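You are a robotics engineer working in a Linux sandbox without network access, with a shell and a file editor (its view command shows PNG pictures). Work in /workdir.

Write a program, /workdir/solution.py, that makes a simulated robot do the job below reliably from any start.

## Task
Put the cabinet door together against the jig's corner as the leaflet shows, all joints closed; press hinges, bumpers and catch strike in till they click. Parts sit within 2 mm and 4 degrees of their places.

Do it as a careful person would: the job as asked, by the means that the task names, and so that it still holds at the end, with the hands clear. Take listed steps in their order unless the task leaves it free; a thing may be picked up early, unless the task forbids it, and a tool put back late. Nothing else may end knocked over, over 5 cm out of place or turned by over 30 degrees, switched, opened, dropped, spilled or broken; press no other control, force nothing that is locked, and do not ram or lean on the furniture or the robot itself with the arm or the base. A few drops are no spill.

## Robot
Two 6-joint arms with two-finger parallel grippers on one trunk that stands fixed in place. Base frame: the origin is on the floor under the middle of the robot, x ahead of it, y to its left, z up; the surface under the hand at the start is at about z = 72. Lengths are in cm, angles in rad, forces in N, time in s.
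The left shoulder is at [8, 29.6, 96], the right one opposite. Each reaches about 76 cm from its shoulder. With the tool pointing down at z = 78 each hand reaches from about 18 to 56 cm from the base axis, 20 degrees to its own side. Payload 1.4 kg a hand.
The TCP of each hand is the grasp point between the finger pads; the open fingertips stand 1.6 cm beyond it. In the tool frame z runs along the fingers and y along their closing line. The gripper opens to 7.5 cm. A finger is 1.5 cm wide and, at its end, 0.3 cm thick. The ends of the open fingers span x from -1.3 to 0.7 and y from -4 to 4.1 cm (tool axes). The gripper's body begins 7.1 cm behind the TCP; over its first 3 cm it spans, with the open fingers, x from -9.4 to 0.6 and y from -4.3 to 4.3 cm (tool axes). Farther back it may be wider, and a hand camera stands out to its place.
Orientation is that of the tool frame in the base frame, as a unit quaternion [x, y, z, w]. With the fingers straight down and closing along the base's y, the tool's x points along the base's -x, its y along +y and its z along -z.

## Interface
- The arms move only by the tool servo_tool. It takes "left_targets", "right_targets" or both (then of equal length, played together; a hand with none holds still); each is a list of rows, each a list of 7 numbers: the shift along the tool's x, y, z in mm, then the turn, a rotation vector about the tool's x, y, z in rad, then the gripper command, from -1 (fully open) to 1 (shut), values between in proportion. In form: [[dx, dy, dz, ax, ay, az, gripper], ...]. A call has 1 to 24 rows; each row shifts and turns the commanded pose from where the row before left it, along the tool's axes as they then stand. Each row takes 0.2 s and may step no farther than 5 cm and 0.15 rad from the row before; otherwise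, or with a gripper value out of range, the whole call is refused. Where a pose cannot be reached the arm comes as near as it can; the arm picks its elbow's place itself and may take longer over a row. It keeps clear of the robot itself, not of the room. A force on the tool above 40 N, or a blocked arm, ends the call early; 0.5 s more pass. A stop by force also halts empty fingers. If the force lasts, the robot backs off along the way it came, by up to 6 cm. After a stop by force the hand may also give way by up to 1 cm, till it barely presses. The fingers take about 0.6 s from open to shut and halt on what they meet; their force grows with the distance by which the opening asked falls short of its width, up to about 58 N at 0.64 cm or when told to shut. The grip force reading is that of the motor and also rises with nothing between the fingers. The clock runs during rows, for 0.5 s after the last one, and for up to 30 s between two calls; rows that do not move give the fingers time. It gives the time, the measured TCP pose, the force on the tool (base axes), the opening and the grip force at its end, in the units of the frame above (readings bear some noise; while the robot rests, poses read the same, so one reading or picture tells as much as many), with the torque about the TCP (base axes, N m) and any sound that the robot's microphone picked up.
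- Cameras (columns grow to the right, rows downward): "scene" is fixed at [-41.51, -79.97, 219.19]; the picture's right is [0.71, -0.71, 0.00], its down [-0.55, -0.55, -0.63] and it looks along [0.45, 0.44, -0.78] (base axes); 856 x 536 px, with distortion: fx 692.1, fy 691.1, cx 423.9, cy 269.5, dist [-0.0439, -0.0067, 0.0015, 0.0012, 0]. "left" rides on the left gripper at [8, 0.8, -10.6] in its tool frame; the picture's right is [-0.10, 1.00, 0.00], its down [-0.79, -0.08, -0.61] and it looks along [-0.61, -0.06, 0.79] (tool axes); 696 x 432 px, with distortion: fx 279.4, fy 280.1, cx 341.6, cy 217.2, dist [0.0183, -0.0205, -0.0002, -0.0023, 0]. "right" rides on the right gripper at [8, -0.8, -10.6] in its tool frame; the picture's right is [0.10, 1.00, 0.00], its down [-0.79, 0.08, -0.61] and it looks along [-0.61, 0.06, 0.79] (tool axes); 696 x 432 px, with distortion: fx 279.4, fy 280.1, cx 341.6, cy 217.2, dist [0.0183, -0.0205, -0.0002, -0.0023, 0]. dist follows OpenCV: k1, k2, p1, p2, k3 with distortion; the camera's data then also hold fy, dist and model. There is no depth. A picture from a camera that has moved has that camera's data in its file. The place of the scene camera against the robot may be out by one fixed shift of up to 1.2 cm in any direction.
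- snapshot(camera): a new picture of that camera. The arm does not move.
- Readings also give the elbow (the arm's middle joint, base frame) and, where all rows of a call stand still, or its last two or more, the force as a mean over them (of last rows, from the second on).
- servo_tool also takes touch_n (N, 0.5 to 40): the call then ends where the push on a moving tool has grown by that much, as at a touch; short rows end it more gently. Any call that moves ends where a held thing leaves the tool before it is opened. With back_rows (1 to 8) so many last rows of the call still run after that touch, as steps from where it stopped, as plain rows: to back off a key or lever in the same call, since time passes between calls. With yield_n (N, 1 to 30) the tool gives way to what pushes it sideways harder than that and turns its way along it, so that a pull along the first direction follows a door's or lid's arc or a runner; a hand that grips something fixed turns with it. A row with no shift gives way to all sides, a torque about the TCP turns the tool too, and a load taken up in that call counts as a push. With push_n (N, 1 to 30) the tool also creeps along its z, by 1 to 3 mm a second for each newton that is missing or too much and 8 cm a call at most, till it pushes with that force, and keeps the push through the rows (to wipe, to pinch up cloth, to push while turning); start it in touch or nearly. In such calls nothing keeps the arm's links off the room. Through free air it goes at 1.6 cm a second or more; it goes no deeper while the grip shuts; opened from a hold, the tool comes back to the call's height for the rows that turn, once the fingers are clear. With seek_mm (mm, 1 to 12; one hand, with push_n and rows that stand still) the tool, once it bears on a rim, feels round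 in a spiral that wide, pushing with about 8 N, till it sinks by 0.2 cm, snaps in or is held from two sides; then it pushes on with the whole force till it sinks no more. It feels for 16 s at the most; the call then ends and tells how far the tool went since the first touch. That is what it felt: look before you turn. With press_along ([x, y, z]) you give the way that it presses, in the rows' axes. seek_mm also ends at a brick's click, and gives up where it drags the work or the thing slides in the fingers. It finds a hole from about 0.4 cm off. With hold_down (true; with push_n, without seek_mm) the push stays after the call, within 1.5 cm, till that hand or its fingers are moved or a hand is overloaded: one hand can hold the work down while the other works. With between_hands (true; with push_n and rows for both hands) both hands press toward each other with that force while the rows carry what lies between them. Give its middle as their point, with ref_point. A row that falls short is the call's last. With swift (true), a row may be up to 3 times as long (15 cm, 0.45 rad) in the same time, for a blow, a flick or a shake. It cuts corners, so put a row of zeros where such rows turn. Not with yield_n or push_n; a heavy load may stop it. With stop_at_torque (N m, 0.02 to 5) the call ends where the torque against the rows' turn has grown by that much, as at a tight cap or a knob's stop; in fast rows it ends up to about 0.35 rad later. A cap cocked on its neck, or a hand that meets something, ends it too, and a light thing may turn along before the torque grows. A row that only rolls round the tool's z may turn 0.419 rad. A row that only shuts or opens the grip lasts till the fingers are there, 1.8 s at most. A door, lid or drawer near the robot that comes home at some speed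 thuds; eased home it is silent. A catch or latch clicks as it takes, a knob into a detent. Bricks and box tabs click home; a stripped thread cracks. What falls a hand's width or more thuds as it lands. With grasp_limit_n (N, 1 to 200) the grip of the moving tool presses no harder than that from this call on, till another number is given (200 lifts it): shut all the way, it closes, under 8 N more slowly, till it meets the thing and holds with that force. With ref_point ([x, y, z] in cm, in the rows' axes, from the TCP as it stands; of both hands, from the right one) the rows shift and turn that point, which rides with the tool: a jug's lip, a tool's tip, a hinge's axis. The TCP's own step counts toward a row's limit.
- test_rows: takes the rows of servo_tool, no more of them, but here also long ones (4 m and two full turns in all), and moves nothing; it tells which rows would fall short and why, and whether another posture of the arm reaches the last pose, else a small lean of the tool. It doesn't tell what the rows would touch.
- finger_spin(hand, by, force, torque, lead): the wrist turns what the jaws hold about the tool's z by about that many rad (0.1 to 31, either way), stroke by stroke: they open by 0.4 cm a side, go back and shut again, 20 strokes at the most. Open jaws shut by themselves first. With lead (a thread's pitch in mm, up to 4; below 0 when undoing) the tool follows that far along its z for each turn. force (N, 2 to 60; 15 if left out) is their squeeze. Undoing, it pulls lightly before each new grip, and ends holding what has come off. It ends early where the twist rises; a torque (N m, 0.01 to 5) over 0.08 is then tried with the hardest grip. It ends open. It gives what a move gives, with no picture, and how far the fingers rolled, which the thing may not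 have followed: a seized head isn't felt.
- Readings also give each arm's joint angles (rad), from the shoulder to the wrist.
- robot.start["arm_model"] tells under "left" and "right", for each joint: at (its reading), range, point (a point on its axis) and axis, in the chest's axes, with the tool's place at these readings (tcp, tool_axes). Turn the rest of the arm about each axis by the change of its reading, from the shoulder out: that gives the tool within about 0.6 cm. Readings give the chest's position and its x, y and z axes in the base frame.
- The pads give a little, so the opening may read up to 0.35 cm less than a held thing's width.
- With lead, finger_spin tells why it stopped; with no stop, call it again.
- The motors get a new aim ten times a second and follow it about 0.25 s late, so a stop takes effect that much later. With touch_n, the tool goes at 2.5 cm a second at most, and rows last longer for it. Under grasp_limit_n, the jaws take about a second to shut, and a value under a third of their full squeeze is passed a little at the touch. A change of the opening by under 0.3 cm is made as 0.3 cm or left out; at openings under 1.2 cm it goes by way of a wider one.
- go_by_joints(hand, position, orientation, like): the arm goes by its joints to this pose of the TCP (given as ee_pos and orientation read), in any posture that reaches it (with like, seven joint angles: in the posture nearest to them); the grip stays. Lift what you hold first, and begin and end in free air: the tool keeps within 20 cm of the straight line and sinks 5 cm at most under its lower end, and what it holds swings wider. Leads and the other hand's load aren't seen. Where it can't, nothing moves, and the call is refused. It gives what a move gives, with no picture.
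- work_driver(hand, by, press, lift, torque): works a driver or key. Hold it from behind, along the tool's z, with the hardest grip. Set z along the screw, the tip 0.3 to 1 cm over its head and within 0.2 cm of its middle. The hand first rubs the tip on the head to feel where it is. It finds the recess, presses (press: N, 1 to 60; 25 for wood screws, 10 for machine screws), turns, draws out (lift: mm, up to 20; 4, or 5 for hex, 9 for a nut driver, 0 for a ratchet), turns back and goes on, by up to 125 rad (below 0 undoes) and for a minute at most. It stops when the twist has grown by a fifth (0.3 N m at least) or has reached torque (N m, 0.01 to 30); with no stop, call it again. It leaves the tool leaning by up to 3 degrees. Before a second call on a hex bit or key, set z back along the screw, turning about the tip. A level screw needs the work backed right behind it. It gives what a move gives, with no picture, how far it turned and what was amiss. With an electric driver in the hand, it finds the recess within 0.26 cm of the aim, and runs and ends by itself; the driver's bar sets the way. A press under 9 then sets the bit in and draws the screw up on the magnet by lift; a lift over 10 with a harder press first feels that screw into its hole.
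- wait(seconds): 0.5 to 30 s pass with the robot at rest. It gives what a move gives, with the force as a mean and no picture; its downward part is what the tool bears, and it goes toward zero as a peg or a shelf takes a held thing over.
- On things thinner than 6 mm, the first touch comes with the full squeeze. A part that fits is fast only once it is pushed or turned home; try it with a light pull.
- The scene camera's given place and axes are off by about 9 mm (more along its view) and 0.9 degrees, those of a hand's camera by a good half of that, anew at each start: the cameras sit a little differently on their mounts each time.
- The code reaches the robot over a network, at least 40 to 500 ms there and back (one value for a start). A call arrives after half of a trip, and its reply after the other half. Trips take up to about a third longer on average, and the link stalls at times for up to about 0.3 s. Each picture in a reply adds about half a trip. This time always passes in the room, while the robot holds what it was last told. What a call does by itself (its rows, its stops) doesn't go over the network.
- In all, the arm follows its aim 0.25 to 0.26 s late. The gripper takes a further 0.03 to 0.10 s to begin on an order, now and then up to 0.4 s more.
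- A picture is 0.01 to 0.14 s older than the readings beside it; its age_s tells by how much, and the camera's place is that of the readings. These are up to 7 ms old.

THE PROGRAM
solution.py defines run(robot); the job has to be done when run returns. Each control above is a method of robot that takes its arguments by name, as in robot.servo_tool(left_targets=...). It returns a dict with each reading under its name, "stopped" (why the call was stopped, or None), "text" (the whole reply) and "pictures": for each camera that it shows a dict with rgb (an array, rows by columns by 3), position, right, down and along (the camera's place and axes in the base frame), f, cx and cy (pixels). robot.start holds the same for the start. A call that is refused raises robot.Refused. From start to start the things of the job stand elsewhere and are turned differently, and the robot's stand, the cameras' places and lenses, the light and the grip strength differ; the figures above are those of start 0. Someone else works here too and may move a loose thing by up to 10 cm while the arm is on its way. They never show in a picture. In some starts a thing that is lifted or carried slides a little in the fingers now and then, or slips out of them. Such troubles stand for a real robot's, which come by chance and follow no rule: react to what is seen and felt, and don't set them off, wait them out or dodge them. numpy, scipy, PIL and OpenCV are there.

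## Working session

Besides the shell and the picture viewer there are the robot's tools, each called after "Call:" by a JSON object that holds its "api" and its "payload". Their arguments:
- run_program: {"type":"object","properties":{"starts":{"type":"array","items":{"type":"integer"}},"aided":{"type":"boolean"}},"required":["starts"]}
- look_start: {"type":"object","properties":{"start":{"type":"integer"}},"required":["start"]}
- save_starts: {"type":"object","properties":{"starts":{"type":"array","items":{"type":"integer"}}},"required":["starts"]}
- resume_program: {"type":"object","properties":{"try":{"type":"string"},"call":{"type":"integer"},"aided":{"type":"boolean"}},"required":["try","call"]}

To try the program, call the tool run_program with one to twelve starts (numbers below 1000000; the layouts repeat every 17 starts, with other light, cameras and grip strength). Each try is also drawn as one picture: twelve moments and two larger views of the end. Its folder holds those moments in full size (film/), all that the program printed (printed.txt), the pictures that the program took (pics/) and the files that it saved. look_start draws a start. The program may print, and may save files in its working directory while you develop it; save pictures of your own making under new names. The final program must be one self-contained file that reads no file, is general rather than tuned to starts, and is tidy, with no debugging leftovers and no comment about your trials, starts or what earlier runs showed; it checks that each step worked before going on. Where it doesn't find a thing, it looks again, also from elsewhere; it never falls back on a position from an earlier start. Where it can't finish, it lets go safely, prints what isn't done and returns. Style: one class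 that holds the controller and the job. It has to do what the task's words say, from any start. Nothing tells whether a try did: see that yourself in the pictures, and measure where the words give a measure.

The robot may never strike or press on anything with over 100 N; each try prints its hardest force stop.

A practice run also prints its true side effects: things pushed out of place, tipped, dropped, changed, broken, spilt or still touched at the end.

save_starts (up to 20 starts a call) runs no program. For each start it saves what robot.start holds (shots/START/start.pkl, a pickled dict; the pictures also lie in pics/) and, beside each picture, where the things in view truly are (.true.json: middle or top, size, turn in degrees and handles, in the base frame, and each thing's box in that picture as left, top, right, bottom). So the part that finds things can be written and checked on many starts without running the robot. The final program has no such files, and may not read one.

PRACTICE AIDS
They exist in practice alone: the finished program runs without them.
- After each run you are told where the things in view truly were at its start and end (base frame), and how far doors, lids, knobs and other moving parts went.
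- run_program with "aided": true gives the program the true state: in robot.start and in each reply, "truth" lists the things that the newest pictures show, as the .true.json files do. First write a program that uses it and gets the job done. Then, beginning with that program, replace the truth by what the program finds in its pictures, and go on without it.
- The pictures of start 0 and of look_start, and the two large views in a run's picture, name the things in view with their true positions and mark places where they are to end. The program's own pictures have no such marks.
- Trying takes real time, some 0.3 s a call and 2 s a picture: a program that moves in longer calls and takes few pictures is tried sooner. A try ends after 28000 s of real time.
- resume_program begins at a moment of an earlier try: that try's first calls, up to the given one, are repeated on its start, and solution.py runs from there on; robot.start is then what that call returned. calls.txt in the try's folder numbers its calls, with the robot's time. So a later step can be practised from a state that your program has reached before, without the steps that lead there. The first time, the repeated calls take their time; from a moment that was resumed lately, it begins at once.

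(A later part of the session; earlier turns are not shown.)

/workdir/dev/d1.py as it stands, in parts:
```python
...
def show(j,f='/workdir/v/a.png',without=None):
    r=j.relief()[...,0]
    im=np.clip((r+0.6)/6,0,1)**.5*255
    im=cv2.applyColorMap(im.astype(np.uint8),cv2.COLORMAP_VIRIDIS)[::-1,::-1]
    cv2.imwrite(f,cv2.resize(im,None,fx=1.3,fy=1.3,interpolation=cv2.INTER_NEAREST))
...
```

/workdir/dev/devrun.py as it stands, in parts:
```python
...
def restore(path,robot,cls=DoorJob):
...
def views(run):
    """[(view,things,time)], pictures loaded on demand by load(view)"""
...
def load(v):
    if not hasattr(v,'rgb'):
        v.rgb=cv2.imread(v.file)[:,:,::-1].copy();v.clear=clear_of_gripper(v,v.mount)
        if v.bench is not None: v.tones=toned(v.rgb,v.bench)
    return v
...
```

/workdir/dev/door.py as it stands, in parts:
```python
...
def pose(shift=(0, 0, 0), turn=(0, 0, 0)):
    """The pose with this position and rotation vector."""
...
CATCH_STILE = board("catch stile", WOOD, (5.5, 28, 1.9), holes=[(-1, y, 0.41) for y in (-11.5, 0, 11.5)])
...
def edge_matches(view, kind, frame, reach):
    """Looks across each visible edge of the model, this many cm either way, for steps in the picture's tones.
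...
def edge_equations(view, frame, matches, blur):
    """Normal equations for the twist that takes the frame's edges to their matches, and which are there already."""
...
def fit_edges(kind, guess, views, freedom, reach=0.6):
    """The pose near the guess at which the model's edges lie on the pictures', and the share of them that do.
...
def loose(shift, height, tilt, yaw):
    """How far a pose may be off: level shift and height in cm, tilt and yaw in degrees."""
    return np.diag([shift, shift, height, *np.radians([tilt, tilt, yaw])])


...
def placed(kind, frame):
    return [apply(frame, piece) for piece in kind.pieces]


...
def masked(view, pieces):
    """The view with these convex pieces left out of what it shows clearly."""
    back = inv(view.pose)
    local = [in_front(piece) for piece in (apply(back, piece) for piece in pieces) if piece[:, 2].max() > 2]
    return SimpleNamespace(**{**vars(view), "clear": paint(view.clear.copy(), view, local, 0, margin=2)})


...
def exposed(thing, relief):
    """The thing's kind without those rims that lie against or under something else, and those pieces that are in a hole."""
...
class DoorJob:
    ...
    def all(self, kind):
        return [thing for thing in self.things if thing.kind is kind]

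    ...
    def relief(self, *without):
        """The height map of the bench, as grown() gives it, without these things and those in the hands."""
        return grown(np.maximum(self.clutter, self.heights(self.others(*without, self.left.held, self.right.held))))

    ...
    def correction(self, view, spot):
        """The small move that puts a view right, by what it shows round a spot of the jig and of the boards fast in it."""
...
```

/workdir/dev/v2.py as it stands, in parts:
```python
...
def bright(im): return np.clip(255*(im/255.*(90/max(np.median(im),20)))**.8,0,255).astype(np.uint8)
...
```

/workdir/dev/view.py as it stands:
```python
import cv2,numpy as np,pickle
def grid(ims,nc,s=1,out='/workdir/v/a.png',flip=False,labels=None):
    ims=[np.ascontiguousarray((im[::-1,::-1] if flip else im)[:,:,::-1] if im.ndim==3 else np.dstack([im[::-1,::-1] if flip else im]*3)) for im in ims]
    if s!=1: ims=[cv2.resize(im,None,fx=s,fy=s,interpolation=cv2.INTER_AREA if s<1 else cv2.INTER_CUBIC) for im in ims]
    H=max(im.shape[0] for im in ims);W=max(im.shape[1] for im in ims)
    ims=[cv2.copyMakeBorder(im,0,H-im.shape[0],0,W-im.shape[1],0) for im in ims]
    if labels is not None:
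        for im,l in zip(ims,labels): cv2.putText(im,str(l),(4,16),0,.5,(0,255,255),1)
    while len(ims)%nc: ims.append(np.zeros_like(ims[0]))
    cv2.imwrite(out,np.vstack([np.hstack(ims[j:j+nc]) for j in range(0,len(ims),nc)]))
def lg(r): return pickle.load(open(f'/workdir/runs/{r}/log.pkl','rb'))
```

```bash
cd /workdir/dev/src; cat 25_fit.py 30_find.py
```

```text
# ---------------------------------------------------------------- fitting a part's edges to pictures

def silhouette(view, pieces, local):
    """Points and directions, in the part's frame, along the outline of its convex pieces at this pose."""
    flats = [pixels(view, apply(local, piece)) for piece in pieces]
    hulls = [cv2.convexHull(flat, clockwise=True, returnPoints=False)[:, 0] for flat in flats]
    rows = []
    for i, (piece, flat, hull) in enumerate(zip(pieces, flats, hulls)):
        ring = np.append(hull, hull[0])
        travelled = np.r_[0, np.cumsum(length(np.diff(flat[ring], axis=0)))]
        marks = np.arange(1, travelled[-1], max(3, travelled[-1] / 60))
        side = np.searchsorted(travelled, marks) - 1
        direction = np.diff(piece[ring], axis=0)[side]
        points = piece[ring[side]] + direction * ((marks - travelled[side]) / np.diff(travelled)[side])[:, None]
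        spots, outside = pixels(view, apply(local, points)), np.ones(len(points), bool)
        for j, other in enumerate(hulls):
            if j != i:
                corners = flats[j][other]
                inward = unit(np.roll(corners, -1, 0) - corners)[:, ::-1] * [1, -1]
                outside &= ((spots[:, None] - corners) * inward).sum(2).min(1) < -1
        rows.append(np.stack([points, unit(direction)], 1)[outside])
    return np.concatenate(rows)


def edge_matches(view, kind, frame, reach):
    """Looks across each visible edge of the model, this many cm either way, for steps in the picture's tones.

    Returns the edges, their pixels and outward normals, and for each its steps' offsets and strengths.
    """
    local = inv(view.pose) @ frame
    edges = silhouette(view, kind.pieces, local) if kind.rims is None else kind.rims
    edges = edges[project(view, apply(frame, edges[:, 0]))[1]]
    spots = pixels(view, apply(local, edges[:, 0]))
    along = unit(pixels(view, apply(local, edges[:, 0] + 0.05 * edges[:, 1])) - spots)
    normals = along[:, ::-1] * [-1, 1]
    span = np.clip(reach * view.lens[0, 0] / length(local[:3, 3]), 3, 24)
    offsets = np.arange(-round(span) - 1, round(span) + 1.1, 0.5)
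    lines = spots[:, None] + normals[:, None] * offsets[:, None]
    profile = np.mean([sample(view.tones, lines + along[:, None] * k) for k in (-1.2, 0, 1.2)], 0, np.float32)
    steps = (profile[:, :-3] - profile[:, 3:]) / 1.5
    # The lens blurs in linear light, so an edge lies nearer to its bright side than the steepest step does.
    light = profile[:, :-3, 0] + profile[:, 3:, 0]
    steps[..., 0] *= 1.1 * light / (ndimage.maximum_filter1d(light, 11) + 1)
    slope = np.maximum(steps @ TINTS[kind.colour], 0.4 * length(steps))
    before, peak, after = slope[:, :-2], slope[:, 1:-1], slope[:, 2:]
    strength = peak ** 3 / (peak ** 3 + 8 ** 3) * (peak >= before) * (peak > after)
    strength *= sample(view.clear, lines[:, 2:-3], cv2.INTER_NEAREST)
    if kind.rims is not None:
        strength[:, 1:] *= np.cumprod(1 - 0.6 * strength, 1)[:, :-1]
    found = offsets[2:-3] + 0.25 + 0.25 * np.clip((after - before) / (2 * peak - before - after + 1e-6), -1, 1)
    return edges, spots, normals, found, strength


def edge_equations(view, frame, matches, blur):
    """Normal equations for the twist that takes the frame's edges to their matches, and which are there already."""
    edges, spots, normals, found, strength = matches
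    points = apply(frame, edges[:, 0])
    local = apply(inv(view.pose), points)
    scale = view.lens[0, 0] / length(local)[:, None]
    gaps = found - ((pixels(view, local) - spots) * normals).sum(1, keepdims=True)
    likely = strength * np.exp(-0.5 * (gaps / np.maximum(blur * scale, 0.8)) ** 2)
    weight = likely.sum(1) / (likely.sum(1) + 0.1) / (1 + (0.06 * scale[:, 0]) ** 2)
    error = (likely * gaps).sum(1) / (likely.sum(1) + 1e-9)
    across = np.column_stack([normals, -(normals * local[:, :2]).sum(1) / local[:, 2]]) @ view.pose[:3, :3].T
    rows = np.column_stack([across, np.cross(points - frame[:3, 3], across)]) * view.lens[0, 0] / local[:, 2:]
    hits = np.minimum(2 * (strength * (np.abs(gaps) < np.maximum(1.2, 0.07 * scale))).sum(1), 1)
    return rows.T * weight @ rows, rows.T @ (weight * error), hits


def stages(reach):
    """How far edges are looked for, and how widely their matches are then weighed, from coarse to fine."""
    return (reach, np.array([0.6, 0.4, 0.25]) * reach), (reach / 2, np.array([0.15, 0.08, 0.05]) * reach), (0.15, [0.02] * 2)


def fit_edges(kind, guess, views, freedom, reach=0.6):
    """The pose near the guess at which the model's edges lie on the pictures', and the share of them that do.

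    The rows of freedom are the twists by which the guess may be off. A board's long sides fit even where it has slid
    along them, so the share is no more than its ends and holes allow.
    """
    state = np.zeros(len(freedom))
    for span, blurs in stages(reach):
        matches = [edge_matches(view, kind, nudged(guess, state @ freedom), span) for view in views]
        for blur in blurs:
            frame = nudged(guess, state @ freedom)
            normal, drive, hits = zip(*(edge_equations(view, frame, *pair, blur) for view, *pair in zip(views, matches)))
            normal = freedom @ sum(normal) @ freedom.T + np.eye(len(state))
            state = state + np.linalg.solve(normal, freedom @ sum(drive) - state)
    hits, edges = np.concatenate(hits), np.concatenate([match[0] for match in matches])
    ends = hits[np.abs(edges[:, 1] @ kind.lengthwise) < 0.7]
    return nudged(guess, state @ freedom), min(hits.sum() / (len(hits) + 5), 0.2 + (ends.sum() + 1) / (len(ends) + 1))


def best_fit(kind, guesses, views, freedom, reach):
    return max((fit_edges(kind, guess, views, freedom, reach) for guess in guesses), key=lambda fit: fit[1])


def loose(shift, height, tilt, yaw):
    """How far a pose may be off: level shift and height in cm, tilt and yaw in degrees."""
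    return np.diag([shift, shift, height, *np.radians([tilt, tilt, yaw])])


def registration(views, prior, information, things):
    """The calibration state that also puts the edges of things (kind, pose, freedom) where the views show them."""
    ends = np.cumsum([len(prior)] + [len(freedom) for _, _, freedom in things])
    information = linalg.block_diag(information, np.eye(ends[-1] - ends[0]))
    state = prior = np.r_[prior, np.zeros(ends[-1] - ends[0])]
    columns = np.eye(len(state))
    for span, blurs in stages(0.5):
        matches = {}
        for blur in blurs:
            cameras, slopes = modelled_cameras(views, state[:ends[0]])
            normal, drive = information.copy(), information @ (prior - state)
            for (i, view), (j, (kind, guess, freedom)) in itertools.product(enumerate(views), enumerate(things)):
                own = freedom.T @ columns[ends[j]:ends[j + 1]]
                view.pose, frame = cameras[i], nudged(guess, own @ state)
                if (i, j) not in matches:
                    matches[i, j] = edge_matches(view, kind, frame, span)
                square, pull, _ = edge_equations(view, frame, matches[i, j], blur)
                rows = own - carried(view.pose[:3, 3], frame[:3, 3]) @ slopes[6 * i:6 * i + 6] @ columns[:ends[0]]
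                normal += rows.T @ square @ rows
                drive += rows.T @ pull
            state = state + np.linalg.solve(normal, drive)
    return state[:ends[0]]
# ---------------------------------------------------------------- finding parts

CELL, MAP_LOW, MAP_HIGH = 0.125, np.array([-40, -90]), np.array([30, 50])


def under(relief, points):
    """What a map of the bench holds under these points."""
    cells = np.clip(np.round((points[..., :2] - MAP_LOW) / CELL).astype(int), 0, np.array(relief.shape[:2]) - 1)
    return relief[cells[..., 0], cells[..., 1]]


def overhead(views, colour, points):
    """The likeness to a material at these points, as a mean over the views; the nearer ones count more."""
    total, weights = np.zeros((2, *points.shape[:-1]), np.float32)
    for view in views:
        spots, seen = project(view, points)
        weight = 1 / ((points[seen] - np.float32(view.pose[:3, 3])) ** 2).sum(1)
        total[seen] += weight * likeness(sample(view.tones, spots[seen]), colour)
        weights[seen] += weight
    return total / (weights + 1e-5)


def footprint(image, low, cell, pieces, value=1):
    """Fills in the plan of convex pieces on a map that begins at low."""
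    for piece in pieces:
        outline = cv2.convexHull(np.round((piece[:, 1::-1] - low[::-1]) / cell * 16).astype(np.int32))
        cv2.fillConvexPoly(image, outline, value, shift=4)
    return image


def placed(kind, frame):
    return [apply(frame, piece) for piece in kind.pieces]


def standing_out(likely, plan):
    """For each place of the plan on the map, how much likelier its inside is than a band round it."""
    band = cv2.dilate(plan, np.ones((3, 3)), iterations=4) - plan
    return cv2.matchTemplate(likely, plan / plan.sum() - band / band.sum(), cv2.TM_CCORR)


def lying(kind, count):
    """The ways that a part can lie with its middle over the origin, at so many headings."""
    frames = []
    for rest in kind.rests:
        upright_and_round = len(kind.turns) > 2 and abs(rest[2, 2]) > 0.9
        centred = pose(-apply(rest, [kind.middle])[0] * (X + Y)) @ rest
        frames += list(turned(Z, np.linspace(0, 360, 1 if upright_and_round else count, False)) @ centred)
    return np.array(frames)


def proposals(kind, views, low, high, ground, count):
    """Rough poses on the ground, the best first, at which the kind's plan stands out from its surroundings."""
    radius = length(kind.points - kind.middle).max()
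    cell = np.clip(radius / 25, 0.15, 0.3)
    size = int(radius / cell) + 8
    points = plane(low - size * cell, high + size * cell, cell, 0)
    points[..., 2] = under(ground, points)
    height = 2 * kind.half[2] if kind.rims is not None else min(np.ptp(kind.points[:, 0]) / 2, 1.3)
    likely = overhead(views, kind.colour, points + np.float32(height * Z))
    likely[points[..., 2] > 3.5] = 0
    points = points[size:-size, size:-size]
    frames = lying(kind, int(8 * radius) + 4)
    best, which = np.full(points.shape[:2], -1.0), np.zeros(points.shape[:2], int)
    for index, frame in enumerate(frames):
        pieces = placed(kind, frame)[:1 if kind.rims is not None else None]
        plan = footprint(np.zeros((2 * size + 1,) * 2, np.float32), np.full(2, -size * cell), cell, pieces)
        score = standing_out(likely, plan)
        which[score > best] = index
        best = np.maximum(best, score)
    found = []
    for _ in range(count):
        at = np.unravel_index(best.argmax(), best.shape)
        found.append(pose(points[at]) @ frames[which[at]])
        best[length(points - points[at]) < max(2, np.ptp(kind.points[:, :2], axis=0).min())] = -1
    return found


def best_views(views, kind, frame, count=4):
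    """The views that show the most of a part, and the largest."""
    def worth(view):
        return project(view, apply(frame, kind.points))[1].mean() ** 2 / length(view.pose[:3, 3] - frame[:3, 3])

    return sorted(views, key=worth, reverse=True)[:count]


def in_front(piece):
    """The part of a convex piece, given in a camera's frame, that lies before the camera."""
    near, far = piece[piece[:, 2] <= 2, None], piece[piece[:, 2] > 2]
    return np.concatenate([far, *near + (far - near) * (2 - near[..., 2:]) / (far - near)[..., 2:]])


def masked(view, pieces):
    """The view with these convex pieces left out of what it shows clearly."""
    back = inv(view.pose)
    local = [in_front(piece) for piece in (apply(back, piece) for piece in pieces) if piece[:, 2].max() > 2]
    return SimpleNamespace(**{**vars(view), "clear": paint(view.clear.copy(), view, local, 0, margin=2)})


def zoomed(view, spot, cell, size):
    """The part of a view round a spot, so many pixels either way, at about so many cm a pixel."""
    scale = length(view.pose[:3, 3] - spot) / view.lens[0, 0] / cell
    corner = size - scale * pixels(view, apply(inv(view.pose), [spot]))[0]
    warp = np.array([[scale, 0, corner[0]], [0, scale, corner[1]], [0, 0, 1]])
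    tones, clear = (cv2.warpAffine(image, warp[:2], (2 * size + 1,) * 2) for image in (view.tones, view.clear))
    return SimpleNamespace(pose=view.pose, lens=warp @ view.lens, distortion=view.distortion, tones=tones, clear=clear)


def overlaps(kind, frames, shifts, views):
    """For each pose and each shift of it, from 0 to 1: how nearly the outline covers a patch of its material and no more."""
    spot = apply(frames[0], [kind.middle])[0]
    cell = max(0.09, length(kind.points - kind.middle).max() / 22)
    size, spare = 40, int(1.5 * length(shifts).max() / cell) + 2
    total, weights = np.zeros((2, len(frames), len(shifts)))
    for view in views:
        patch = zoomed(view, spot, cell, size + spare)
        clear = patch.clear.astype(np.float32)
        likely = likeness(patch.tones, kind.colour) * clear
        at = pixels(patch, apply(inv(view.pose), spot + shifts)) - size
        for i, frame in enumerate(frames):
            inside = paint(np.zeros_like(clear), patch, placed(kind, inv(view.pose) @ frame), 1)[spare:-spare, spare:-spare]
            band = cv2.dilate(inside, np.ones((3, 3)), iterations=5) - inside
            hit, stray, seen = (cv2.matchTemplate(image, part, cv2.TM_CCORR) / (inside.sum() + 1)
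                                for image, part in ((likely, inside), (likely, band), (clear, inside)))
            ratio = hit / (stray + 0.8 * seen + 0.2)
            total[i] += sample(seen * (ratio + cv2.dilate(ratio, np.ones((3, 3)))) / 2, at)
            weights[i] += sample(seen, at)
    return np.maximum(total, 0) / np.maximum(weights, 0.5)


def likely_poses(kind, views, guess, reach):
    """The few poses near a guess in which a piece of hardware best matches the pictures, however it lies."""
    middle = apply(guess, [kind.middle])[0]
    spot = np.r_[middle[:2], apply(guess, kind.points)[:, 2].min()]
    frames, steps = pose(spot) @ lying(kind, 30 if kind is HINGE else 16), np.linspace(-reach, reach, 25)
    shifts = grid(steps, steps, [0])
    scores = overlaps(kind, frames, shifts, best_views(views, kind, guess, 3))
    return [pose(shifts[scores[i].argmax()]) @ frames[i] for i in np.argsort(-scores.max(1))[:4]]


def marks_seen(kind, frame, views):
    """From -1 to 1, how much darker the board's marks look than their mirror images across its long axis."""
    spots, contrasts = apply(frame, [kind.marks, kind.marks * (2 * (kind.lengthwise + Z) - 1)]), [0]
    for view in views:
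        pixel, seen = project(view, spots)
        dark, light = sample(view.tones, pixel)[..., 0] + 1.0
        contrasts += list(((light - dark) / (light + dark))[seen.all(0)])
    return np.mean(np.clip(4 * np.array(contrasts), -1, 1))


def find_jig(views):
    """The jig's pose in the frame of the views, by its dark plate."""
    best, middle = (-1, None), pose([13.25, 15.25, 0])
    for level in (71.8, 72.6, 73.4):
        points = plane([5, -45], [80, 60], 0.3, level)
        likely = np.pad(overhead(views, PLATE, points), 80)
        for frame in turned(Z, np.arange(-30, 31, 2)) @ middle:
            plan, low = np.zeros((161, 161), np.float32), np.full(2, -24)
            footprint(plan, low, 0.3, [apply(frame, box((-26.5, 0), (-30.5, 0), (0, 0)))])
            score = standing_out(likely, footprint(plan, low, 0.3, apply(frame, STRIPS), 0))
            if score.max() > best[0]:
                best = score.max(), pose(points.reshape(-1, 3)[score.argmax()]) @ frame
    return best_fit(JIG, pose(grid(*[[-0.4, 0.4]] * 3)) @ best[1], views, loose(1, 0.6, 0, 2), 0.8)


def find_wall(views):
    """The x at which the bench ends."""
    points = plane([5, -62], [40, 30], 0.25, BENCH)
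    return points[(np.percentile(overhead(views, TABLE, points), 85, axis=1) > 0.5).sum(), 0, 0]


def wall_pieces(wall):
    return [grid([wall], [y, y + 10], [BENCH, 10, 30]) for y in range(-120, 70, 10)]


def clutter(views, things, wall):
    """A height map of whatever dark or metal stands on the bench: what no two pictures see past."""
    points = plane(MAP_LOW, MAP_HIGH, 2 * CELL, BENCH)
    inside = (points[..., 0] > -28) & (points[..., 0] < wall - 0.8) & (points[..., 1] < 30)
    white = [piece for thing in things if thing.kind.colour == WHITE for piece in placed(thing.kind, thing.pose)]
    verdicts = []
    for view in views:
        solid = np.maximum(likeness(view.tones, METAL), likeness(view.tones, RUBBER)) > 0.4
        verdicts.append(np.where(solid, masked(view, white + wall_pieces(wall)).clear, 2 * view.clear))
    heights = np.full(inside.shape, BENCH, np.float32)
    for level in np.arange(0.2, 12, 0.5):
        column = np.float32(points[inside] * [1, 1, 0] + level * Z)
        votes = np.array([sample(verdict, project(view, column)[0], cv2.INTER_NEAREST) * project(view, column)[1]
                          for view, verdict in zip(views, verdicts)])
        solid, free = (votes == 1).sum(0), (votes == 2).sum(0)
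        inside[inside] = (solid >= 2) & (free < np.maximum(2, solid / 3))
        heights[inside] = level + 0.5
    # Low specks, and blobs that lie mostly on known things, are screws, glare or those things themselves.
    known = footprint(np.zeros(inside.shape, np.uint8), MAP_LOW, 2 * CELL,
                      [piece for thing in things for piece in placed(thing.kind, thing.pose)])
    blobs, count = ndimage.label(ndimage.binary_dilation(heights > BENCH, iterations=2))
    labels = np.arange(count + 1)
    false = (ndimage.mean(cv2.dilate(known, np.ones((13, 13))), blobs, labels) > 0.5) | (ndimage.maximum(heights, blobs, labels) < 2)
    heights[false[blobs] | ndimage.binary_dilation(known, iterations=3)] = BENCH
    # What is tall near the wall leans on it, as the leaflets do.
    heights[np.logical_or.accumulate((heights > 12) & (points[..., 0] > wall - 17))] = 30
    heights[points[..., 0] > wall] = 60
    return heights.repeat(2, 0).repeat(2, 1)


def tilted(frame):
    return frame[2, 2] < np.cos(0.04)


def resting(kind, frame, ground):
    """The pose in which a level board, let down from above this pose, comes to lie on what a height map shows."""
    spots = grid(*(np.linspace(0.2 - half, half - 0.2, int(5 * half)) for half in kind.half[:2]), [1])
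    slope_x, slope_y, level = optimize.linprog(Z, -spots, -under(ground, apply(frame, spots)), bounds=(None, None)).x
    return pose((level + kind.half[2] - frame[2, 3]) * Z) @ frame @ pose(turn=np.arctan([slope_y, -slope_x, 0]))


def freedom_of(kind, frame):
    """How a part's pose may differ from the way that it was taken to lie."""
    if kind.rims is None:
        return loose(0.6, 0.3, 5, 10) if kind is HINGE else loose(0.5, 0.1, 0, 15)
    return loose(0.6, 0.4, 8, 3) if kind is PLANK or tilted(frame) else loose(0.6, 0, 0, 4)


def viewing_distance(kind):
    return 18 + length(kind.points).max() / 2


def fitted(kind, guess, views, plain, freedom, reach):
    """The pose fitted from a guess, its score (about 1 for the real thing, below 0.5 for none) and the share of its edges seen.

    The plain views are the same ones without what looks like the part's material but is something else.
    """
    count = 3 if kind.rims is None else 6
    frame, share = fit_edges(kind, guess, best_views(views, kind, guess, count), freedom, reach)
    if kind.rims is not None:
        return frame, share, share
    cover = overlaps(kind, [frame], np.zeros((1, 3)), best_views(plain, kind, guess, count)).item()
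    return frame, 1.45 * share ** 0.3 * cover ** 1.5, share


def judged(kind, guess, views, plain):
    """As fitted, but it also counts whether a board's marks are there and whether hardware lies as it mostly does."""
    frame, score, _ = fitted(kind, guess, views, plain, freedom_of(kind, guess), 0.5 if kind.rims is None else 0.8)
    if kind.rims is not None and len(kind.marks):
        score *= 0.55 + 0.55 * marks_seen(kind, frame, best_views(views, kind, frame, 6))
    elif kind in (BUMPER, STRIKE) and abs(frame[2, 2] - kind.rests[0, 2, 2]) > 0.5:
        score *= 0.86
    return frame, score * (1.15 if kind is BUMPER else 1)


def exposed(thing, relief):
    """The thing's kind without those rims that lie against or under something else, and those pieces that are in a hole."""
    kind = SimpleNamespace(**vars(thing.kind))
    if kind.rims is not None:
        points = apply(thing.pose, kind.rims[:, 0])
        kind.rims = kind.rims[points[:, 2] > under(relief, points)[:, 2] + 0.1]
    elif thing.home:
        kind.pieces = [piece for piece in kind.pieces if piece[:, 2].max() > 0]
    return kind
```

```bash
cd /workdir/dev; cat devrun.py ed.py lg.sh ins.sh build.sh t7.py v2.py
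```

```text
import os; os.environ['OPENBLAS_NUM_THREADS']='1'
import pickle,time,sys,io,json,zlib
import numpy as np,cv2
cv2.setNumThreads(1)
import door
from door import *
np.set_printoptions(precision=2,suppress=True,linewidth=220)
KINDS={v.name:v for v in vars(door).values() if isinstance(v,SimpleNamespace) and hasattr(v,'pieces')}
T0=time.time();LIMIT=[7500];SEEN={}
class Late(BaseException): pass
class Rec:
    def __init__(s,robot,n=0):
        s._r=robot; s.start=robot.start; s.Refused=robot.Refused; s.n=n; s.log=[]
    def __getattr__(s,name):
        f=getattr(s._r,name)
        def g(**kw):
            if time.time()-T0>LIMIT[0]: LIMIT[0]=1e9; raise Late
            r=f(**kw); s.n+=1
            odd=[l for l in r.get('text','').split('\n') if l and name!='snapshot' and not l.startswith(('stops so far','left_','right_','chest ','time'))]
            odd=[l for l in odd if SEEN.setdefault(l[:14],[]).append(0) or len(SEEN[l[:14]])<3 or any(w in l for w in ('heard','stopped','reach','commanded','short'))]
            if odd: print('  [%s] TEXT'%r.get('time'),' | '.join(odd)[:300])
            return r
        return g
class P(pickle.Pickler):
    def persistent_id(s,o):
        if isinstance(o,SimpleNamespace) and hasattr(o,'pieces') and KINDS.get(getattr(o,'name',0)) is o: return o.name
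        if isinstance(o,Rec): return 'robot'
class U(pickle.Unpickler):
    def persistent_load(s,i): return None if i=='robot' else KINDS[i]
def dump(o,f):
    with open(f,'wb') as h: P(h).dump(o)
def undump(f): return U(open(f,'rb')).load()
def save(job,name):
    d=dict(job.__dict__); d.pop('troubles'); d['reply']={k:v for k,v in d['reply'].items() if k!='pictures'}
    if name!='cal':
        for a in job.arms: a.views=[]
    dump((job.robot.n,d),f'ck_{name}.pkl'); print('CHECKPOINT',name,'call',job.robot.n,'t',job.reply.get('time'))
def restore(path,robot,cls=DoorJob):
    n,d=undump(path); job=cls.__new__(cls); job.__dict__.update(d); job.robot=Rec(robot,n) if robot is not None else None
    for a in job.arms:
        for k,v in dict(force=np.zeros(3),point=FINGERTIP,origin=None).items(): a.__dict__.setdefault(k,v)
    job.__dict__.setdefault('clicks',0); job.__dict__.setdefault('step',None)
    job.__dict__.setdefault('anchors',job.things[:1])
    for t in job.things: t.__dict__.setdefault('riders',[]); t.__dict__.setdefault('home',False); t.__dict__.setdefault('tried',[]); t.__dict__.setdefault('clicked',False)
    for t in job.things:
        if 'goal' not in t.__dict__: t.goal=min((g for k,g,_,_ in DOOR if k is t.kind),key=lambda g:length((g-t.pose)[:3,3]),default=None) if t.home else None
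    job.troubles=(RuntimeError,ValueError,cv2.error)+((robot.Refused,) if robot is not None else ())
    if robot is not None: job.read(robot.start)
    return job
def layout(robot):
    """which of the 17 layouts, by the folder's name"""
    i=int(os.getcwd().split('start')[-1])%17
    return i,pickle.load(open('/workdir/dev/lay.pkl','rb'))[i]
def things(j):
    for t in j.things[2:]: print('  ',t.kind.name,apply(t.pose,[t.kind.middle])[0],'z',t.pose[:3,2],'yaw %.0f'%np.degrees(np.arctan2(t.pose[1,1],t.pose[0,1])))
def door7(robot):
    j=restore('/workdir/runs/022_start7/ck_d.pkl',robot);k=restore('/workdir/runs/025_start7/ck_cal.pkl',None)
    j.wall=k.wall;j.clutter=k.clutter;j.things+=[t for t in k.things if t.kind.rims is None]
    j.all(CATCH_STILE)[0].pose=pose([-20.25,-14,.95]);j.all(HINGE_STILE)[0].pose=pose([-2.75,-14,.95])
    return j
def ck(j,name): j.read(j.robot.wait(seconds=.5)); save(j,name)
def keep(j):
    """keeps the data of all views; the pictures are in pics/"""
    snap=DoorJob.snapshot
    def s(self,arm):
        v=snap(self,arm)
        with open('views.pkl','ab') as h: P(h).dump(({k:x for k,x in vars(v).items() if k not in('rgb','tones','clear')},arm.bench,arm.mount,[(t.kind,t.pose.copy(),t.home) for t in self.things],self.reply['time']))
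        return v
    DoorJob.snapshot=s
    def note(self,*w):
        print(f"[{self.reply['time']:.0f}]",*w)
        if w[0]=='FAILED' and 'RuntimeError' not in w[1]: traceback.print_exc(file=sys.stdout)
    DoorJob.note=note
    DoorJob.checkpoint=lambda self,name:(ck(self,name),print('  cpu %.0f rss %d'%(time.process_time(),resource.getrusage(0).ru_maxrss//1024)),things(self) if name in('cal','x') else 0)
import resource,glob,traceback
def views(run):
    """[(view,things,time)], pictures loaded on demand by load(view)"""
    out=[];h=open(f'/workdir/runs/{run}/views.pkl','rb')
    pics=sorted(glob.glob(f'/workdir/runs/{run}/pics/*.png'),key=lambda f:int(f.split('/')[-1].split('_')[0]))
    while True:
        try: d,bench,mount,ts,t=U(h).load()
        except EOFError: break
        v=SimpleNamespace(**d,bench=bench,mount=mount,time=t,things=[SimpleNamespace(kind=k,pose=f,home=o,riders=[],tried=[]) for k,f,o in ts]);out.append(v)
    for v,f in zip(out[::-1],pics[::-1]): v.file=f
    return out
def load(v):
    if not hasattr(v,'rgb'):
        v.rgb=cv2.imread(v.file)[:,:,::-1].copy();v.clear=clear_of_gripper(v,v.mount)
        if v.bench is not None: v.tones=toned(v.rgb,v.bench)
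    return v
def whole(robot):
    j=DoorJob(Rec(robot)); keep(j)
    try: j.run()
    except (Exception,Late):
        traceback.print_exc(file=sys.stdout); ck(j,'crash')
    print('\n'*40+'END cpu %.0f wall %.0f'%(time.process_time(),time.time()-T0),'home',''.join(t.kind.name[0] for t in j.things if t.home))
import re
D='/workdir/dev/src/'
def sub(f,a,b,n=1):
    s=open(D+f).read(); assert a in s,(f,a); open(D+f,'w').write(s.replace(a,b) if n==0 else s.replace(a,b,n))
def fn(f,name,new):
    """replace a function or method by name"""
    s=open(D+f).read()
    m=re.search(r'^( *)(@staticmethod\n *)?def '+name+r'\(.*?(?=^\1(?:def |@|# ---|class |[A-Z_]+[ ,].*=)|^[^ \n]|\Z)',s,re.S|re.M); assert m,(f,name)
    tail=m[0][len(m[0].rstrip('\n')):]
    open(D+f,'w').write(s[:m.start()]+(new.strip('\n')+tail if new.strip() else '')+s[m.end():])
def add(f,new):
    s=open(D+f).read(); open(D+f,'w').write(s.rstrip('\n')+'\n'+new.rstrip('\n')+'\n')
#!/bin/sh
# lg.sh run t0 t1
awk -v a=$2 -v b=$3 '{ if (match($0,/^\[[0-9]+\]/)) t=substr($0,2,RLENGTH-2)+0; if (t>=a && t<=b && $0!="") print }' /workdir/runs/$1/printed.txt | sed 's/  */ /g; s/\[ /[/g; s/ \]/]/g; s/-0\. /0 /g; s/-0\.\]/0]/g; s/0\. /0 /g' | cut -c1-${4:-200}
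#!/bin/sh
# insertion lines of a run
grep -E "\] +(at|touched|swept|wiggled|press|jab|FAILED|plan .*GOAL|ground|stands)|CHECKPOINT h|heard" /workdir/runs/$1/printed.txt | sed 's/  */ /g; s/\[ /[/g; s/ \]/]/g; s/-0\. /0 /g; s/-0\.\]/0]/g; s/0\. /0 /g' | awk '/CHECKPOINT h2/{p=1} p' | cut -c1-150
cat /workdir/dev/src/*.py > /workdir/dev/door.py
from devrun import *
DoorJob.note=lambda s,*w:print('   ',*w)
j=restore('/workdir/runs/040_start54/ck_b3.pkl',None)
V={int(v.time):v for v in views('040_start54')}
for ts in ([721],[746],[792],[797,816],[886,891]):
    vs=[load(V[t]) for t in ts]; j.things=vs[0].things; j.anchors=[t for t in j.things if t.home][:2]+j.things[:1]
    t=min((t for t in j.all(PLANK) if not t.home),key=lambda t:abs(t.pose[1,3]+14))
    print(ts,t.pose[:3,3]); t0=time.time()
    for v in vs: v.pose=j.correction(v,t.pose[:3,3])@v.pose
    f=j.refit(t,vs,loose(.6,0,0,4),0.6 if len(vs)==1 else 1.2)
    print('  ->',None if f is None else (f[:3,3],f[:3,2],tilted(f)),'%.1fs'%(time.time()-t0))
j.step=1; others=j.things=j.others(t); t0=time.time()
for f,s in j.spot(PLANK,vs,np.array([-25,-27]),np.array([0,0]),3): print(f[:3,3],f[:3,2],s)
print(time.time()-t0)
g=j.heights(j.things)
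for p in ([-12,-13,0],[-12,-14.5,0],[-12,-20,0]): f=resting(PLANK,pose(p),g); print(f[:3,3],f[:3,2])
from devrun import *
from view import grid as show
def bright(im): return np.clip(255*(im/255.*(90/max(np.median(im),20)))**.8,0,255).astype(np.uint8)
def over(v,ts=None,s=1,kinds=None):
    load(v);im=cv2.resize(bright(v.rgb),None,fx=s,fy=s,interpolation=cv2.INTER_CUBIC)
    for t in (v.things if ts is None else ts):
        k,f=t.kind,t.pose
        if kinds and k.name not in kinds: continue
        e=silhouette(v,k.pieces,inv(v.pose)@f) if k.rims is None else k.rims
        sp,ok=project(v,apply(f,e[:,0]))
        for p in (sp[ok]+.5)*s-.5: cv2.circle(im,(int(round(p[0])),int(round(p[1]))),int(s>1.5),(255,0,0),-1)
    return im
if __name__=='__main__':
    V=views(sys.argv[1])
    if len(sys.argv)==2: print([(i,round(v.time),v.hand[0]) for i,v in enumerate(V)]);sys.exit()
    T=[float(a) for a in sys.argv[2:]]; W=[min(V,key=lambda v:abs(v.time-t)) for t in T]
    show([over(v) for v in W],min(2,len(W)) if len(W)<5 else 3,1 if len(W)<5 else .75,labels=['%.0f'%v.time for v in W])
```

```bash
cd /workdir; sh dev/lg.sh 041_start76 2150 2400 170 | head -70; echo ------; sh dev/lg.sh 041_start77 2440 2700 170 | head -50
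```

```text
[2150] fingertips 1 [0.13 0.22 -0.97] 5.3
[2161] fit catch stile 0.62 0.62 [0.13 0.13 0.02 0 0 0] [-20.1 -13.92 0.97]
[2161] fit bumper 0.95 0.77 [0.04 0.2 -0.02 0 0 0.] [-21.17 -25.34 1.88]
[2175] press 6 [0.07 0.2 0.31] [-1.7, -1.9, 7.3]
[2176] press 12 [0.01 0.31 0.26] [0.6, 2.0, 14.0]
 [2178.1] TEXT heard: snap
[2178] press 18 [0 0.25 0.12] [0.1, 1.7, 18.1]
CHECKPOINT h5 call 1029 t 2184.1
 cpu 304 rss 323
[2204] anchor 0.95 [0.05 0.12 0.05 0.06 0.36 -0.28]
[2204] anchor 0.72 [-0.29 0.08 -0.08 -0.04 0.13 0.]
[2204] slid 0.47>0.71 [-0.03 -0.04 0.48 0.02 0.13 0.01]
[2204] fit catch stile 0.71 0.47 [0.14 -0.01 0.48 0.02 0.13 0] [-20.09 -14.06 1.43]
[2204] FAILED RuntimeError("the catch stile doesn't lie flat")
[2216] anchor 0.93 [-0.02 0.04 0.05 -0.05 -0.1 0.11]
[2216] anchor 0.87 [-0.09 0.06 -0.06 -0.03 0.06 0.06]
[2216] slid 0.49>0.93 [0.09 0.43 -0.45 -0.02 -0.16 0.]
[2216] fit catch stile 0.93 0.49 [-0.1 0.02 -0.45 -0.02 -0.16 0] [-20.2 -14.04 0.99]
[2216] push hinge stile [0 1. 0.] left cost 3.2 tool [0.5 0 -0.87] [0 1. 0] aside 0 travel 0.05
[2237] pushed [0.11 -0.08 -0.25 0 0 0]
[2243] anchor 0.90 [-0.01 0.04 -0.01 -0.13 -0.07 -0.03]
[2243] fit hinge stile 0.83 0.83 [0.01 0.01 0 0 0 0] [-2.74 -14.04 0.95]
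[2243] push catch stile [0 1. 0.] left cost 3.3 tool [-0.26 0 -0.97] [0 1. 0] aside 0 travel 0.04
[2258] pushed [0.13 -0.13 -0.21 0 0 0]
[2264] anchor 0.93 [-0.04 0.01 0.05 -0.03 -0.01 -0.07]
[2264] fit catch stile 0.86 0.86 [-0.04 -0.02 0 0 0 0.] [-20.24 -14.06 0.99]
[2264] push catch stile [1. 0 0.] left cost 3.0 tool [0.25 0.07 -0.97] [-0.26 0.97 0] aside 0 travel -0.01
[2280] pushed [-0.16 -0.03 0.07 0 0.01 0]
[2286] anchor 0.61 [-0.09 -0.06 -0.03 -0.04 -0.13 0.11]
[2286] slid 0.46>0.47 [0 0.03 0 0 0 0.]
[2286] fit catch stile 0.46 0.46 [0.06 0.03 0 0 0 -0.02] [-20.17 -14.03 0.95]
[2298] anchor 0.87 [-0.07 0.06 -0.05 -0.14 0.19 0.11]
[2298] anchor 0.88 [0.09 -0.05 -0.03 -0.07 0.11 0.2]
[2298] slid 0.60>0.80 [0.05 -0.46 -0.31 0 -0.03 0]
[2298] fit catch stile 0.8 0.6 [0 -0.53 -0.31 0 -0.03 -0.01] [-20.23 -14.59 0.64]
[2298] FAILED RuntimeError("the catch stile doesn't lie flat")
[2311] anchor 0.89 [-0.06 0.04 0.03 -0.18 0.11 0.1]
[2311] anchor 0.88 [0.08 -0.07 -0.03 -0.05 0.11 0.23]
[2311] fit catch stile 0.87 0.87 [0 0.06 0 0 0 0] [-20.24 -14.53 0.64]
[2311] FAILED RuntimeError("the catch stile doesn't lie flat")
Not done: the frame's joints don't stay closed. Still to be fitted: nothing.
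CHECKPOINT x call 1087 t 2314.3
 cpu 320 rss 323
 hinge stile [-2.74 -14.04 0.95] z [0 0 1.] yaw 90
 catch stile [-20.24 -14.53 0.64] z [-0.06 0 1.] yaw 90
 rail [-11.5 -2.5 0.95] z [0 0 1.] yaw 90
 plank [-11.58 -14. 0.92] z [0 0 1.] yaw 90
 plank [-7.25 -14. 0.92] z [0 0 1.] yaw 90
 plank [-15.9 -14. 0.92] z [0 0 1.] yaw 90
 block [5.87 -44.49 0.15] z [0 0 1.] yaw 89
 hinge [-2.24 -6.04 4.6] z [0 0 1.] yaw 90
 hinge [-2.26 -22.04 4.6] z [0 0 1.] yaw 90
 bumper [-21.23 -3.02 1.64] z [-0.06 0 1.] yaw 90
 bumper [-21.38 -26.02 1.61] z [-0.06 0 1.] yaw 90
 catch strike [-21.3 -14.52 1.63] z [-0.06 0 1.] yaw 90
 rail [-11.5 -25.6 0.95] z [0 0 1.] yaw -90
CHECKPOINT end call 1088 t 2315.8
 cpu 320 rss 323
END cpu 320 wall 6534 home hcrppphhbbcr
------
[2443] fit catch stile 0.9 0.9 [0.22 0.21 -0.18 0 0 -0.01] [-20.19 -13.72 0.77]
[2443] fit bumper 0.63 0.61 [0.01 0.01 -0.04 0 0 0.] [-21.37 -25.43 1.86]
[2459] press 6 [0.04 0.01 0.25] [-0.2, -0.4, 7.5]
 [2461.2] TEXT heard: snap
[2461] press 12 [0.13 -0.07 0.12] [0.7, 0.8, 14.5]
CHECKPOINT h5 call 1116 t 2467.4
 cpu 335 rss 457
[2491] anchor 0.80 [-0.22 -0.14 0.21 -0.04 0.18 -0.11]
[2491] anchor 0.80 [0.04 0.08 -0.09 0.15 0.04 0.11]
[2491] slid 0.41>0.64 [-0.28 -0.03 0.27 0 0.26 -0.01]
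[2491] fit catch stile 0.64 0.41 [0 -0.14 0.27 0.01 0.26 0] [-20.41 -14.07 1.22]
[2491] FAILED RuntimeError("the catch stile doesn't lie flat")
[2504] anchor 0.85 [-0.03 0.11 -0.11 -0.06 0.11 0.13]
[2504] anchor 0.95 [-0.01 -0.05 -0.01 0.02 0.03 0.01]
[2504] slid 0.48>0.96 [0.07 0.22 -0.34 0 -0.28 0.]
[2504] fit catch stile 0.96 0.48 [0.13 0.09 -0.34 0 -0.28 0] [-20.28 -13.98 0.88]
[2504] push hinge stile [0 1. 0.] left cost 3.5 tool [0.26 0 -0.97] [0 1. 0] aside 0 travel 0.00
[2535] pushed [-0.12 -0.04 -0.37 -0.01 0 0]
[2542] anchor 0.79 [-0.01 -0.04 0.04 -0.06 0.11 0.23]
[2542] fit hinge stile 0.84 0.84 [0.05 0 0 0 0 0] [-2.7 -14. 0.95]
[2542] push catch stile [0 1. 0.] left cost 3.5 tool [-0.26 0 -0.97] [0 1. 0] aside 0 travel -0.02
[2559] pushed [0.12 -0.19 0.03 -0.01 -0.01 0]
[2566] anchor 0.55 [-0.06 -0.02 0.02 0.09 -0.04 -0.04]
[2566] fit catch stile 0.86 0.86 [0 -0.05 0 0 0 0.] [-20.28 -14.03 0.88]
[2566] push catch stile [1. 0 0.] left cost 3.6 tool [0.26 -0.25 -0.93] [0 0.97 -0.26] aside 0 travel 0.03
[2585] pushed [0.03 0 -0.02 0 0.01 0.]
[2591] anchor 0.81 [0.04 -0.01 -0.1 -0.1 -0.01 0.08]
[2591] fit catch stile 0.81 0.81 [-0.04 -0.12 0 0 0 0] [-20.29 -14.15 0.95]
[2606] anchor 0.88 [-0.08 0.08 0.03 -0.35 -0.13 -0.08]
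[2606] anchor 0.65 [0.05 -0.03 0.12 -0.19 -0.06 0.06]
[2606] fit rail 0.78 0.78 [-0.04 0 0 0 0 0.] [-11.54 -25.6 0.95]
[2606] SEATED hinge stile [0.05 0 0 0 0 -0.26]
[2606] SEATED hinge stile [0.05 0 0 0 0 -0.26]
[2606] SEATED rail [-0.04 0 0 0 0 0.07]
[2606] SEATED rail [-0.04 0 0 0 0 0.07]
[2606] SEATED catch stile [-0.04 -0.15 0 0.31 -0.73 -0.09]
[2606] SEATED catch stile [-0.04 -0.15 0 0.31 -0.73 -0.09]
The door is together, and its hardware has clicked in.
CHECKPOINT end call 1177 t 2609.6
 cpu 350 rss 457
END cpu 350 wall 6941 home hcrpprhhbbcp
```

```bash
cd /workdir/dev; python3 v2.py 041_start76 2185 2204 && cp ../v/a.png ../v/b.png; python3 v2.py 041_start76 | tr ')' '\n' | tail -22 | tr '\n' ' '; python3 v2.py 041_start77 | tr ')' '\n' | tail -22 | tr '\n' ' '
```

```text
, (146, 2028, 'r' , (147, 2033, 'r' , (148, 2039, 'r' , (149, 2052, 'r' , (150, 2071, 'r' , (151, 2090, 'r' , (152, 2110, 'r' , (153, 2122, 'r' , (154, 2134, 'r' , (155, 2161, 'r' , (156, 2192, 'r' , (157, 2204, 'l' , (158, 2211, 'l' , (159, 2216, 'l' , (160, 2243, 'l' , (161, 2264, 'l' , (162, 2286, 'l' , (163, 2292, 'l' , (164, 2298, 'l' , (165, 2306, 'l' , (166, 2311, 'l' ] , (145, 2285, 'r' , (146, 2312, 'r' , (147, 2318, 'r' , (148, 2332, 'r' , (149, 2351, 'r' , (150, 2363, 'r' , (151, 2376, 'r' , (152, 2381, 'r' , (153, 2393, 'r' , (154, 2405, 'r' , (155, 2418, 'r' , (156, 2443, 'r' , (157, 2477, 'r' , (158, 2491, 'l' , (159, 2498, 'l' , (160, 2504, 'l' , (161, 2542, 'l' , (162, 2566, 'l' , (163, 2591, 'l' , (164, 2600, 'l' , (165, 2606, 'l' ] 
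```

```bash
cd /workdir/dev; python3 v2.py 041_start76 2192 2204 2292 2298
```

```text
(no output)
```

View /workdir/v/a.png

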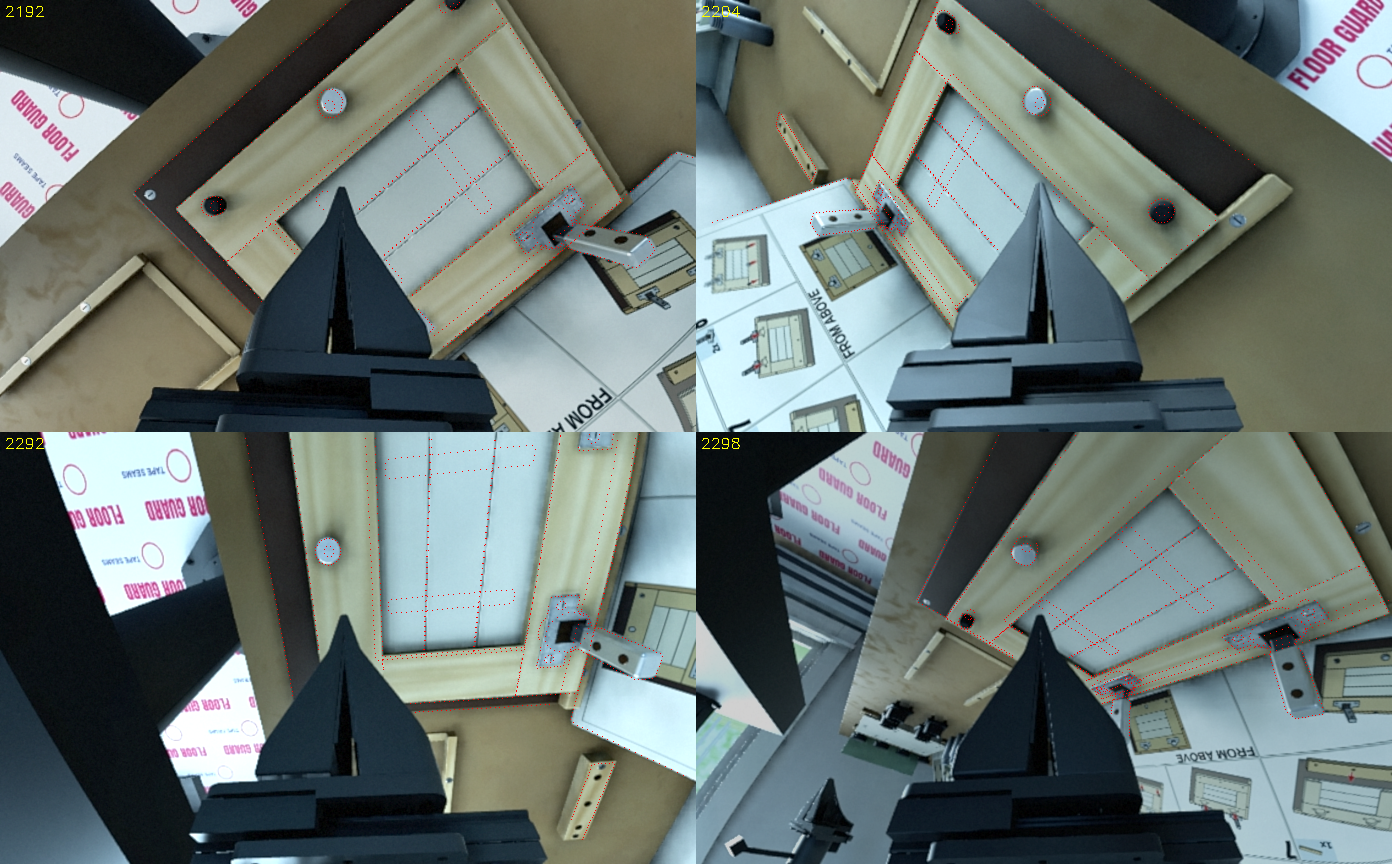

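```bash
cd /workdir/dev; cat > t8.py <<'E'
from devrun import *
from view import grid as show
from v2 import bright
DoorJob.note=lambda s,*w:print('   ',*w)
run=sys.argv[1]; ts=[int(a) for a in sys.argv[2:]]
j=restore(f'/workdir/runs/{run}/ck_h5.pkl',None)
V=views(run); vs=[load(min(V,key=lambda v:abs(v.time-t))) for t in ts]
t=j.all(CATCH_STILE)[0]; t.pose=[x for x in vs[0].things if x.kind is CATCH_STILE][0].pose
print(t.pose[:3,3])
for v in vs: v.pose=j.correction(v,t.pose[:3,3])@v.pose
kind=exposed(t,j.relief(t))
hardware = [piece for other in j.things if other.kind.rims is None for piece in placed(other.kind, other.pose)]
ms=[masked(v,hardware) for v in vs]
for g in (t.pose,t.goal):
  for reach in (1.2,0.8,0.6):
    for fr in (loose(.6,0,0,4),loose(.6,.15,.3,4)):
      f,s=fit_edges(kind,g,ms,fr,reach); print(reach,round(s,2),f[:3,3], [ (round(fit_edges(kind,g,[m],fr,reach)[1],2)) for m in ms])
f,s=fit_edges(kind,t.pose,ms,loose(.6,0,0,4),1.2)
ims=[]
for v in ms:
    m=edge_matches(v,kind,f,.15); h=edge_equations(v,f,m,.02)[2]
    im=cv2.resize(bright(v.rgb),None,fx=2,fy=2,interpolation=cv2.INTER_CUBIC)
    for p,hh in zip((m[1]+.5)*2-.5,h): cv2.circle(im,(int(round(p[0])),int(round(p[1]))),2,(int(255*(1-hh)),int(255*hh),0),-1)
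    ims.append(im)
show(ims,1,1)
E
python3 t8.py 041_start76 2192 2204
```

```text
[-20.24 -14.04   0.95]
      anchor 0.95 [ 0.05  0.12  0.05  0.06  0.36 -0.28]
      anchor 0.72 [-0.29  0.08 -0.08 -0.04  0.13  0.  ]
1.2 0.47 [-20.06 -14.01   0.95] [np.float64(0.95), np.float64(0.96)]
1.2 0.6 [-20.06 -14.03   1.23] [np.float64(0.95), np.float64(0.96)]
0.8 0.47 [-20.06 -14.01   0.95] [np.float64(0.95), np.float64(0.96)]
0.8 0.61 [-20.06 -14.03   1.22] [np.float64(0.95), np.float64(0.96)]
0.6 0.48 [-20.07 -14.01   0.95] [np.float64(0.95), np.float64(0.96)]
0.6 0.61 [-20.07 -14.03   1.22] [np.float64(0.95), np.float64(0.96)]
1.2 0.47 [-20.06 -14.01   0.95] [np.float64(0.95), np.float64(0.96)]
1.2 0.6 [-20.06 -14.03   1.23] [np.float64(0.95), np.float64(0.96)]
0.8 0.47 [-20.06 -14.01   0.95] [np.float64(0.95), np.float64(0.96)]
0.8 0.61 [-20.06 -14.03   1.22] [np.float64(0.95), np.float64(0.96)]
0.6 0.49 [-20.07 -14.01   0.95] [np.float64(0.95), np.float64(0.96)]
0.6 0.61 [-20.07 -14.03   1.22] [np.float64(0.95), np.float64(0.96)]
```

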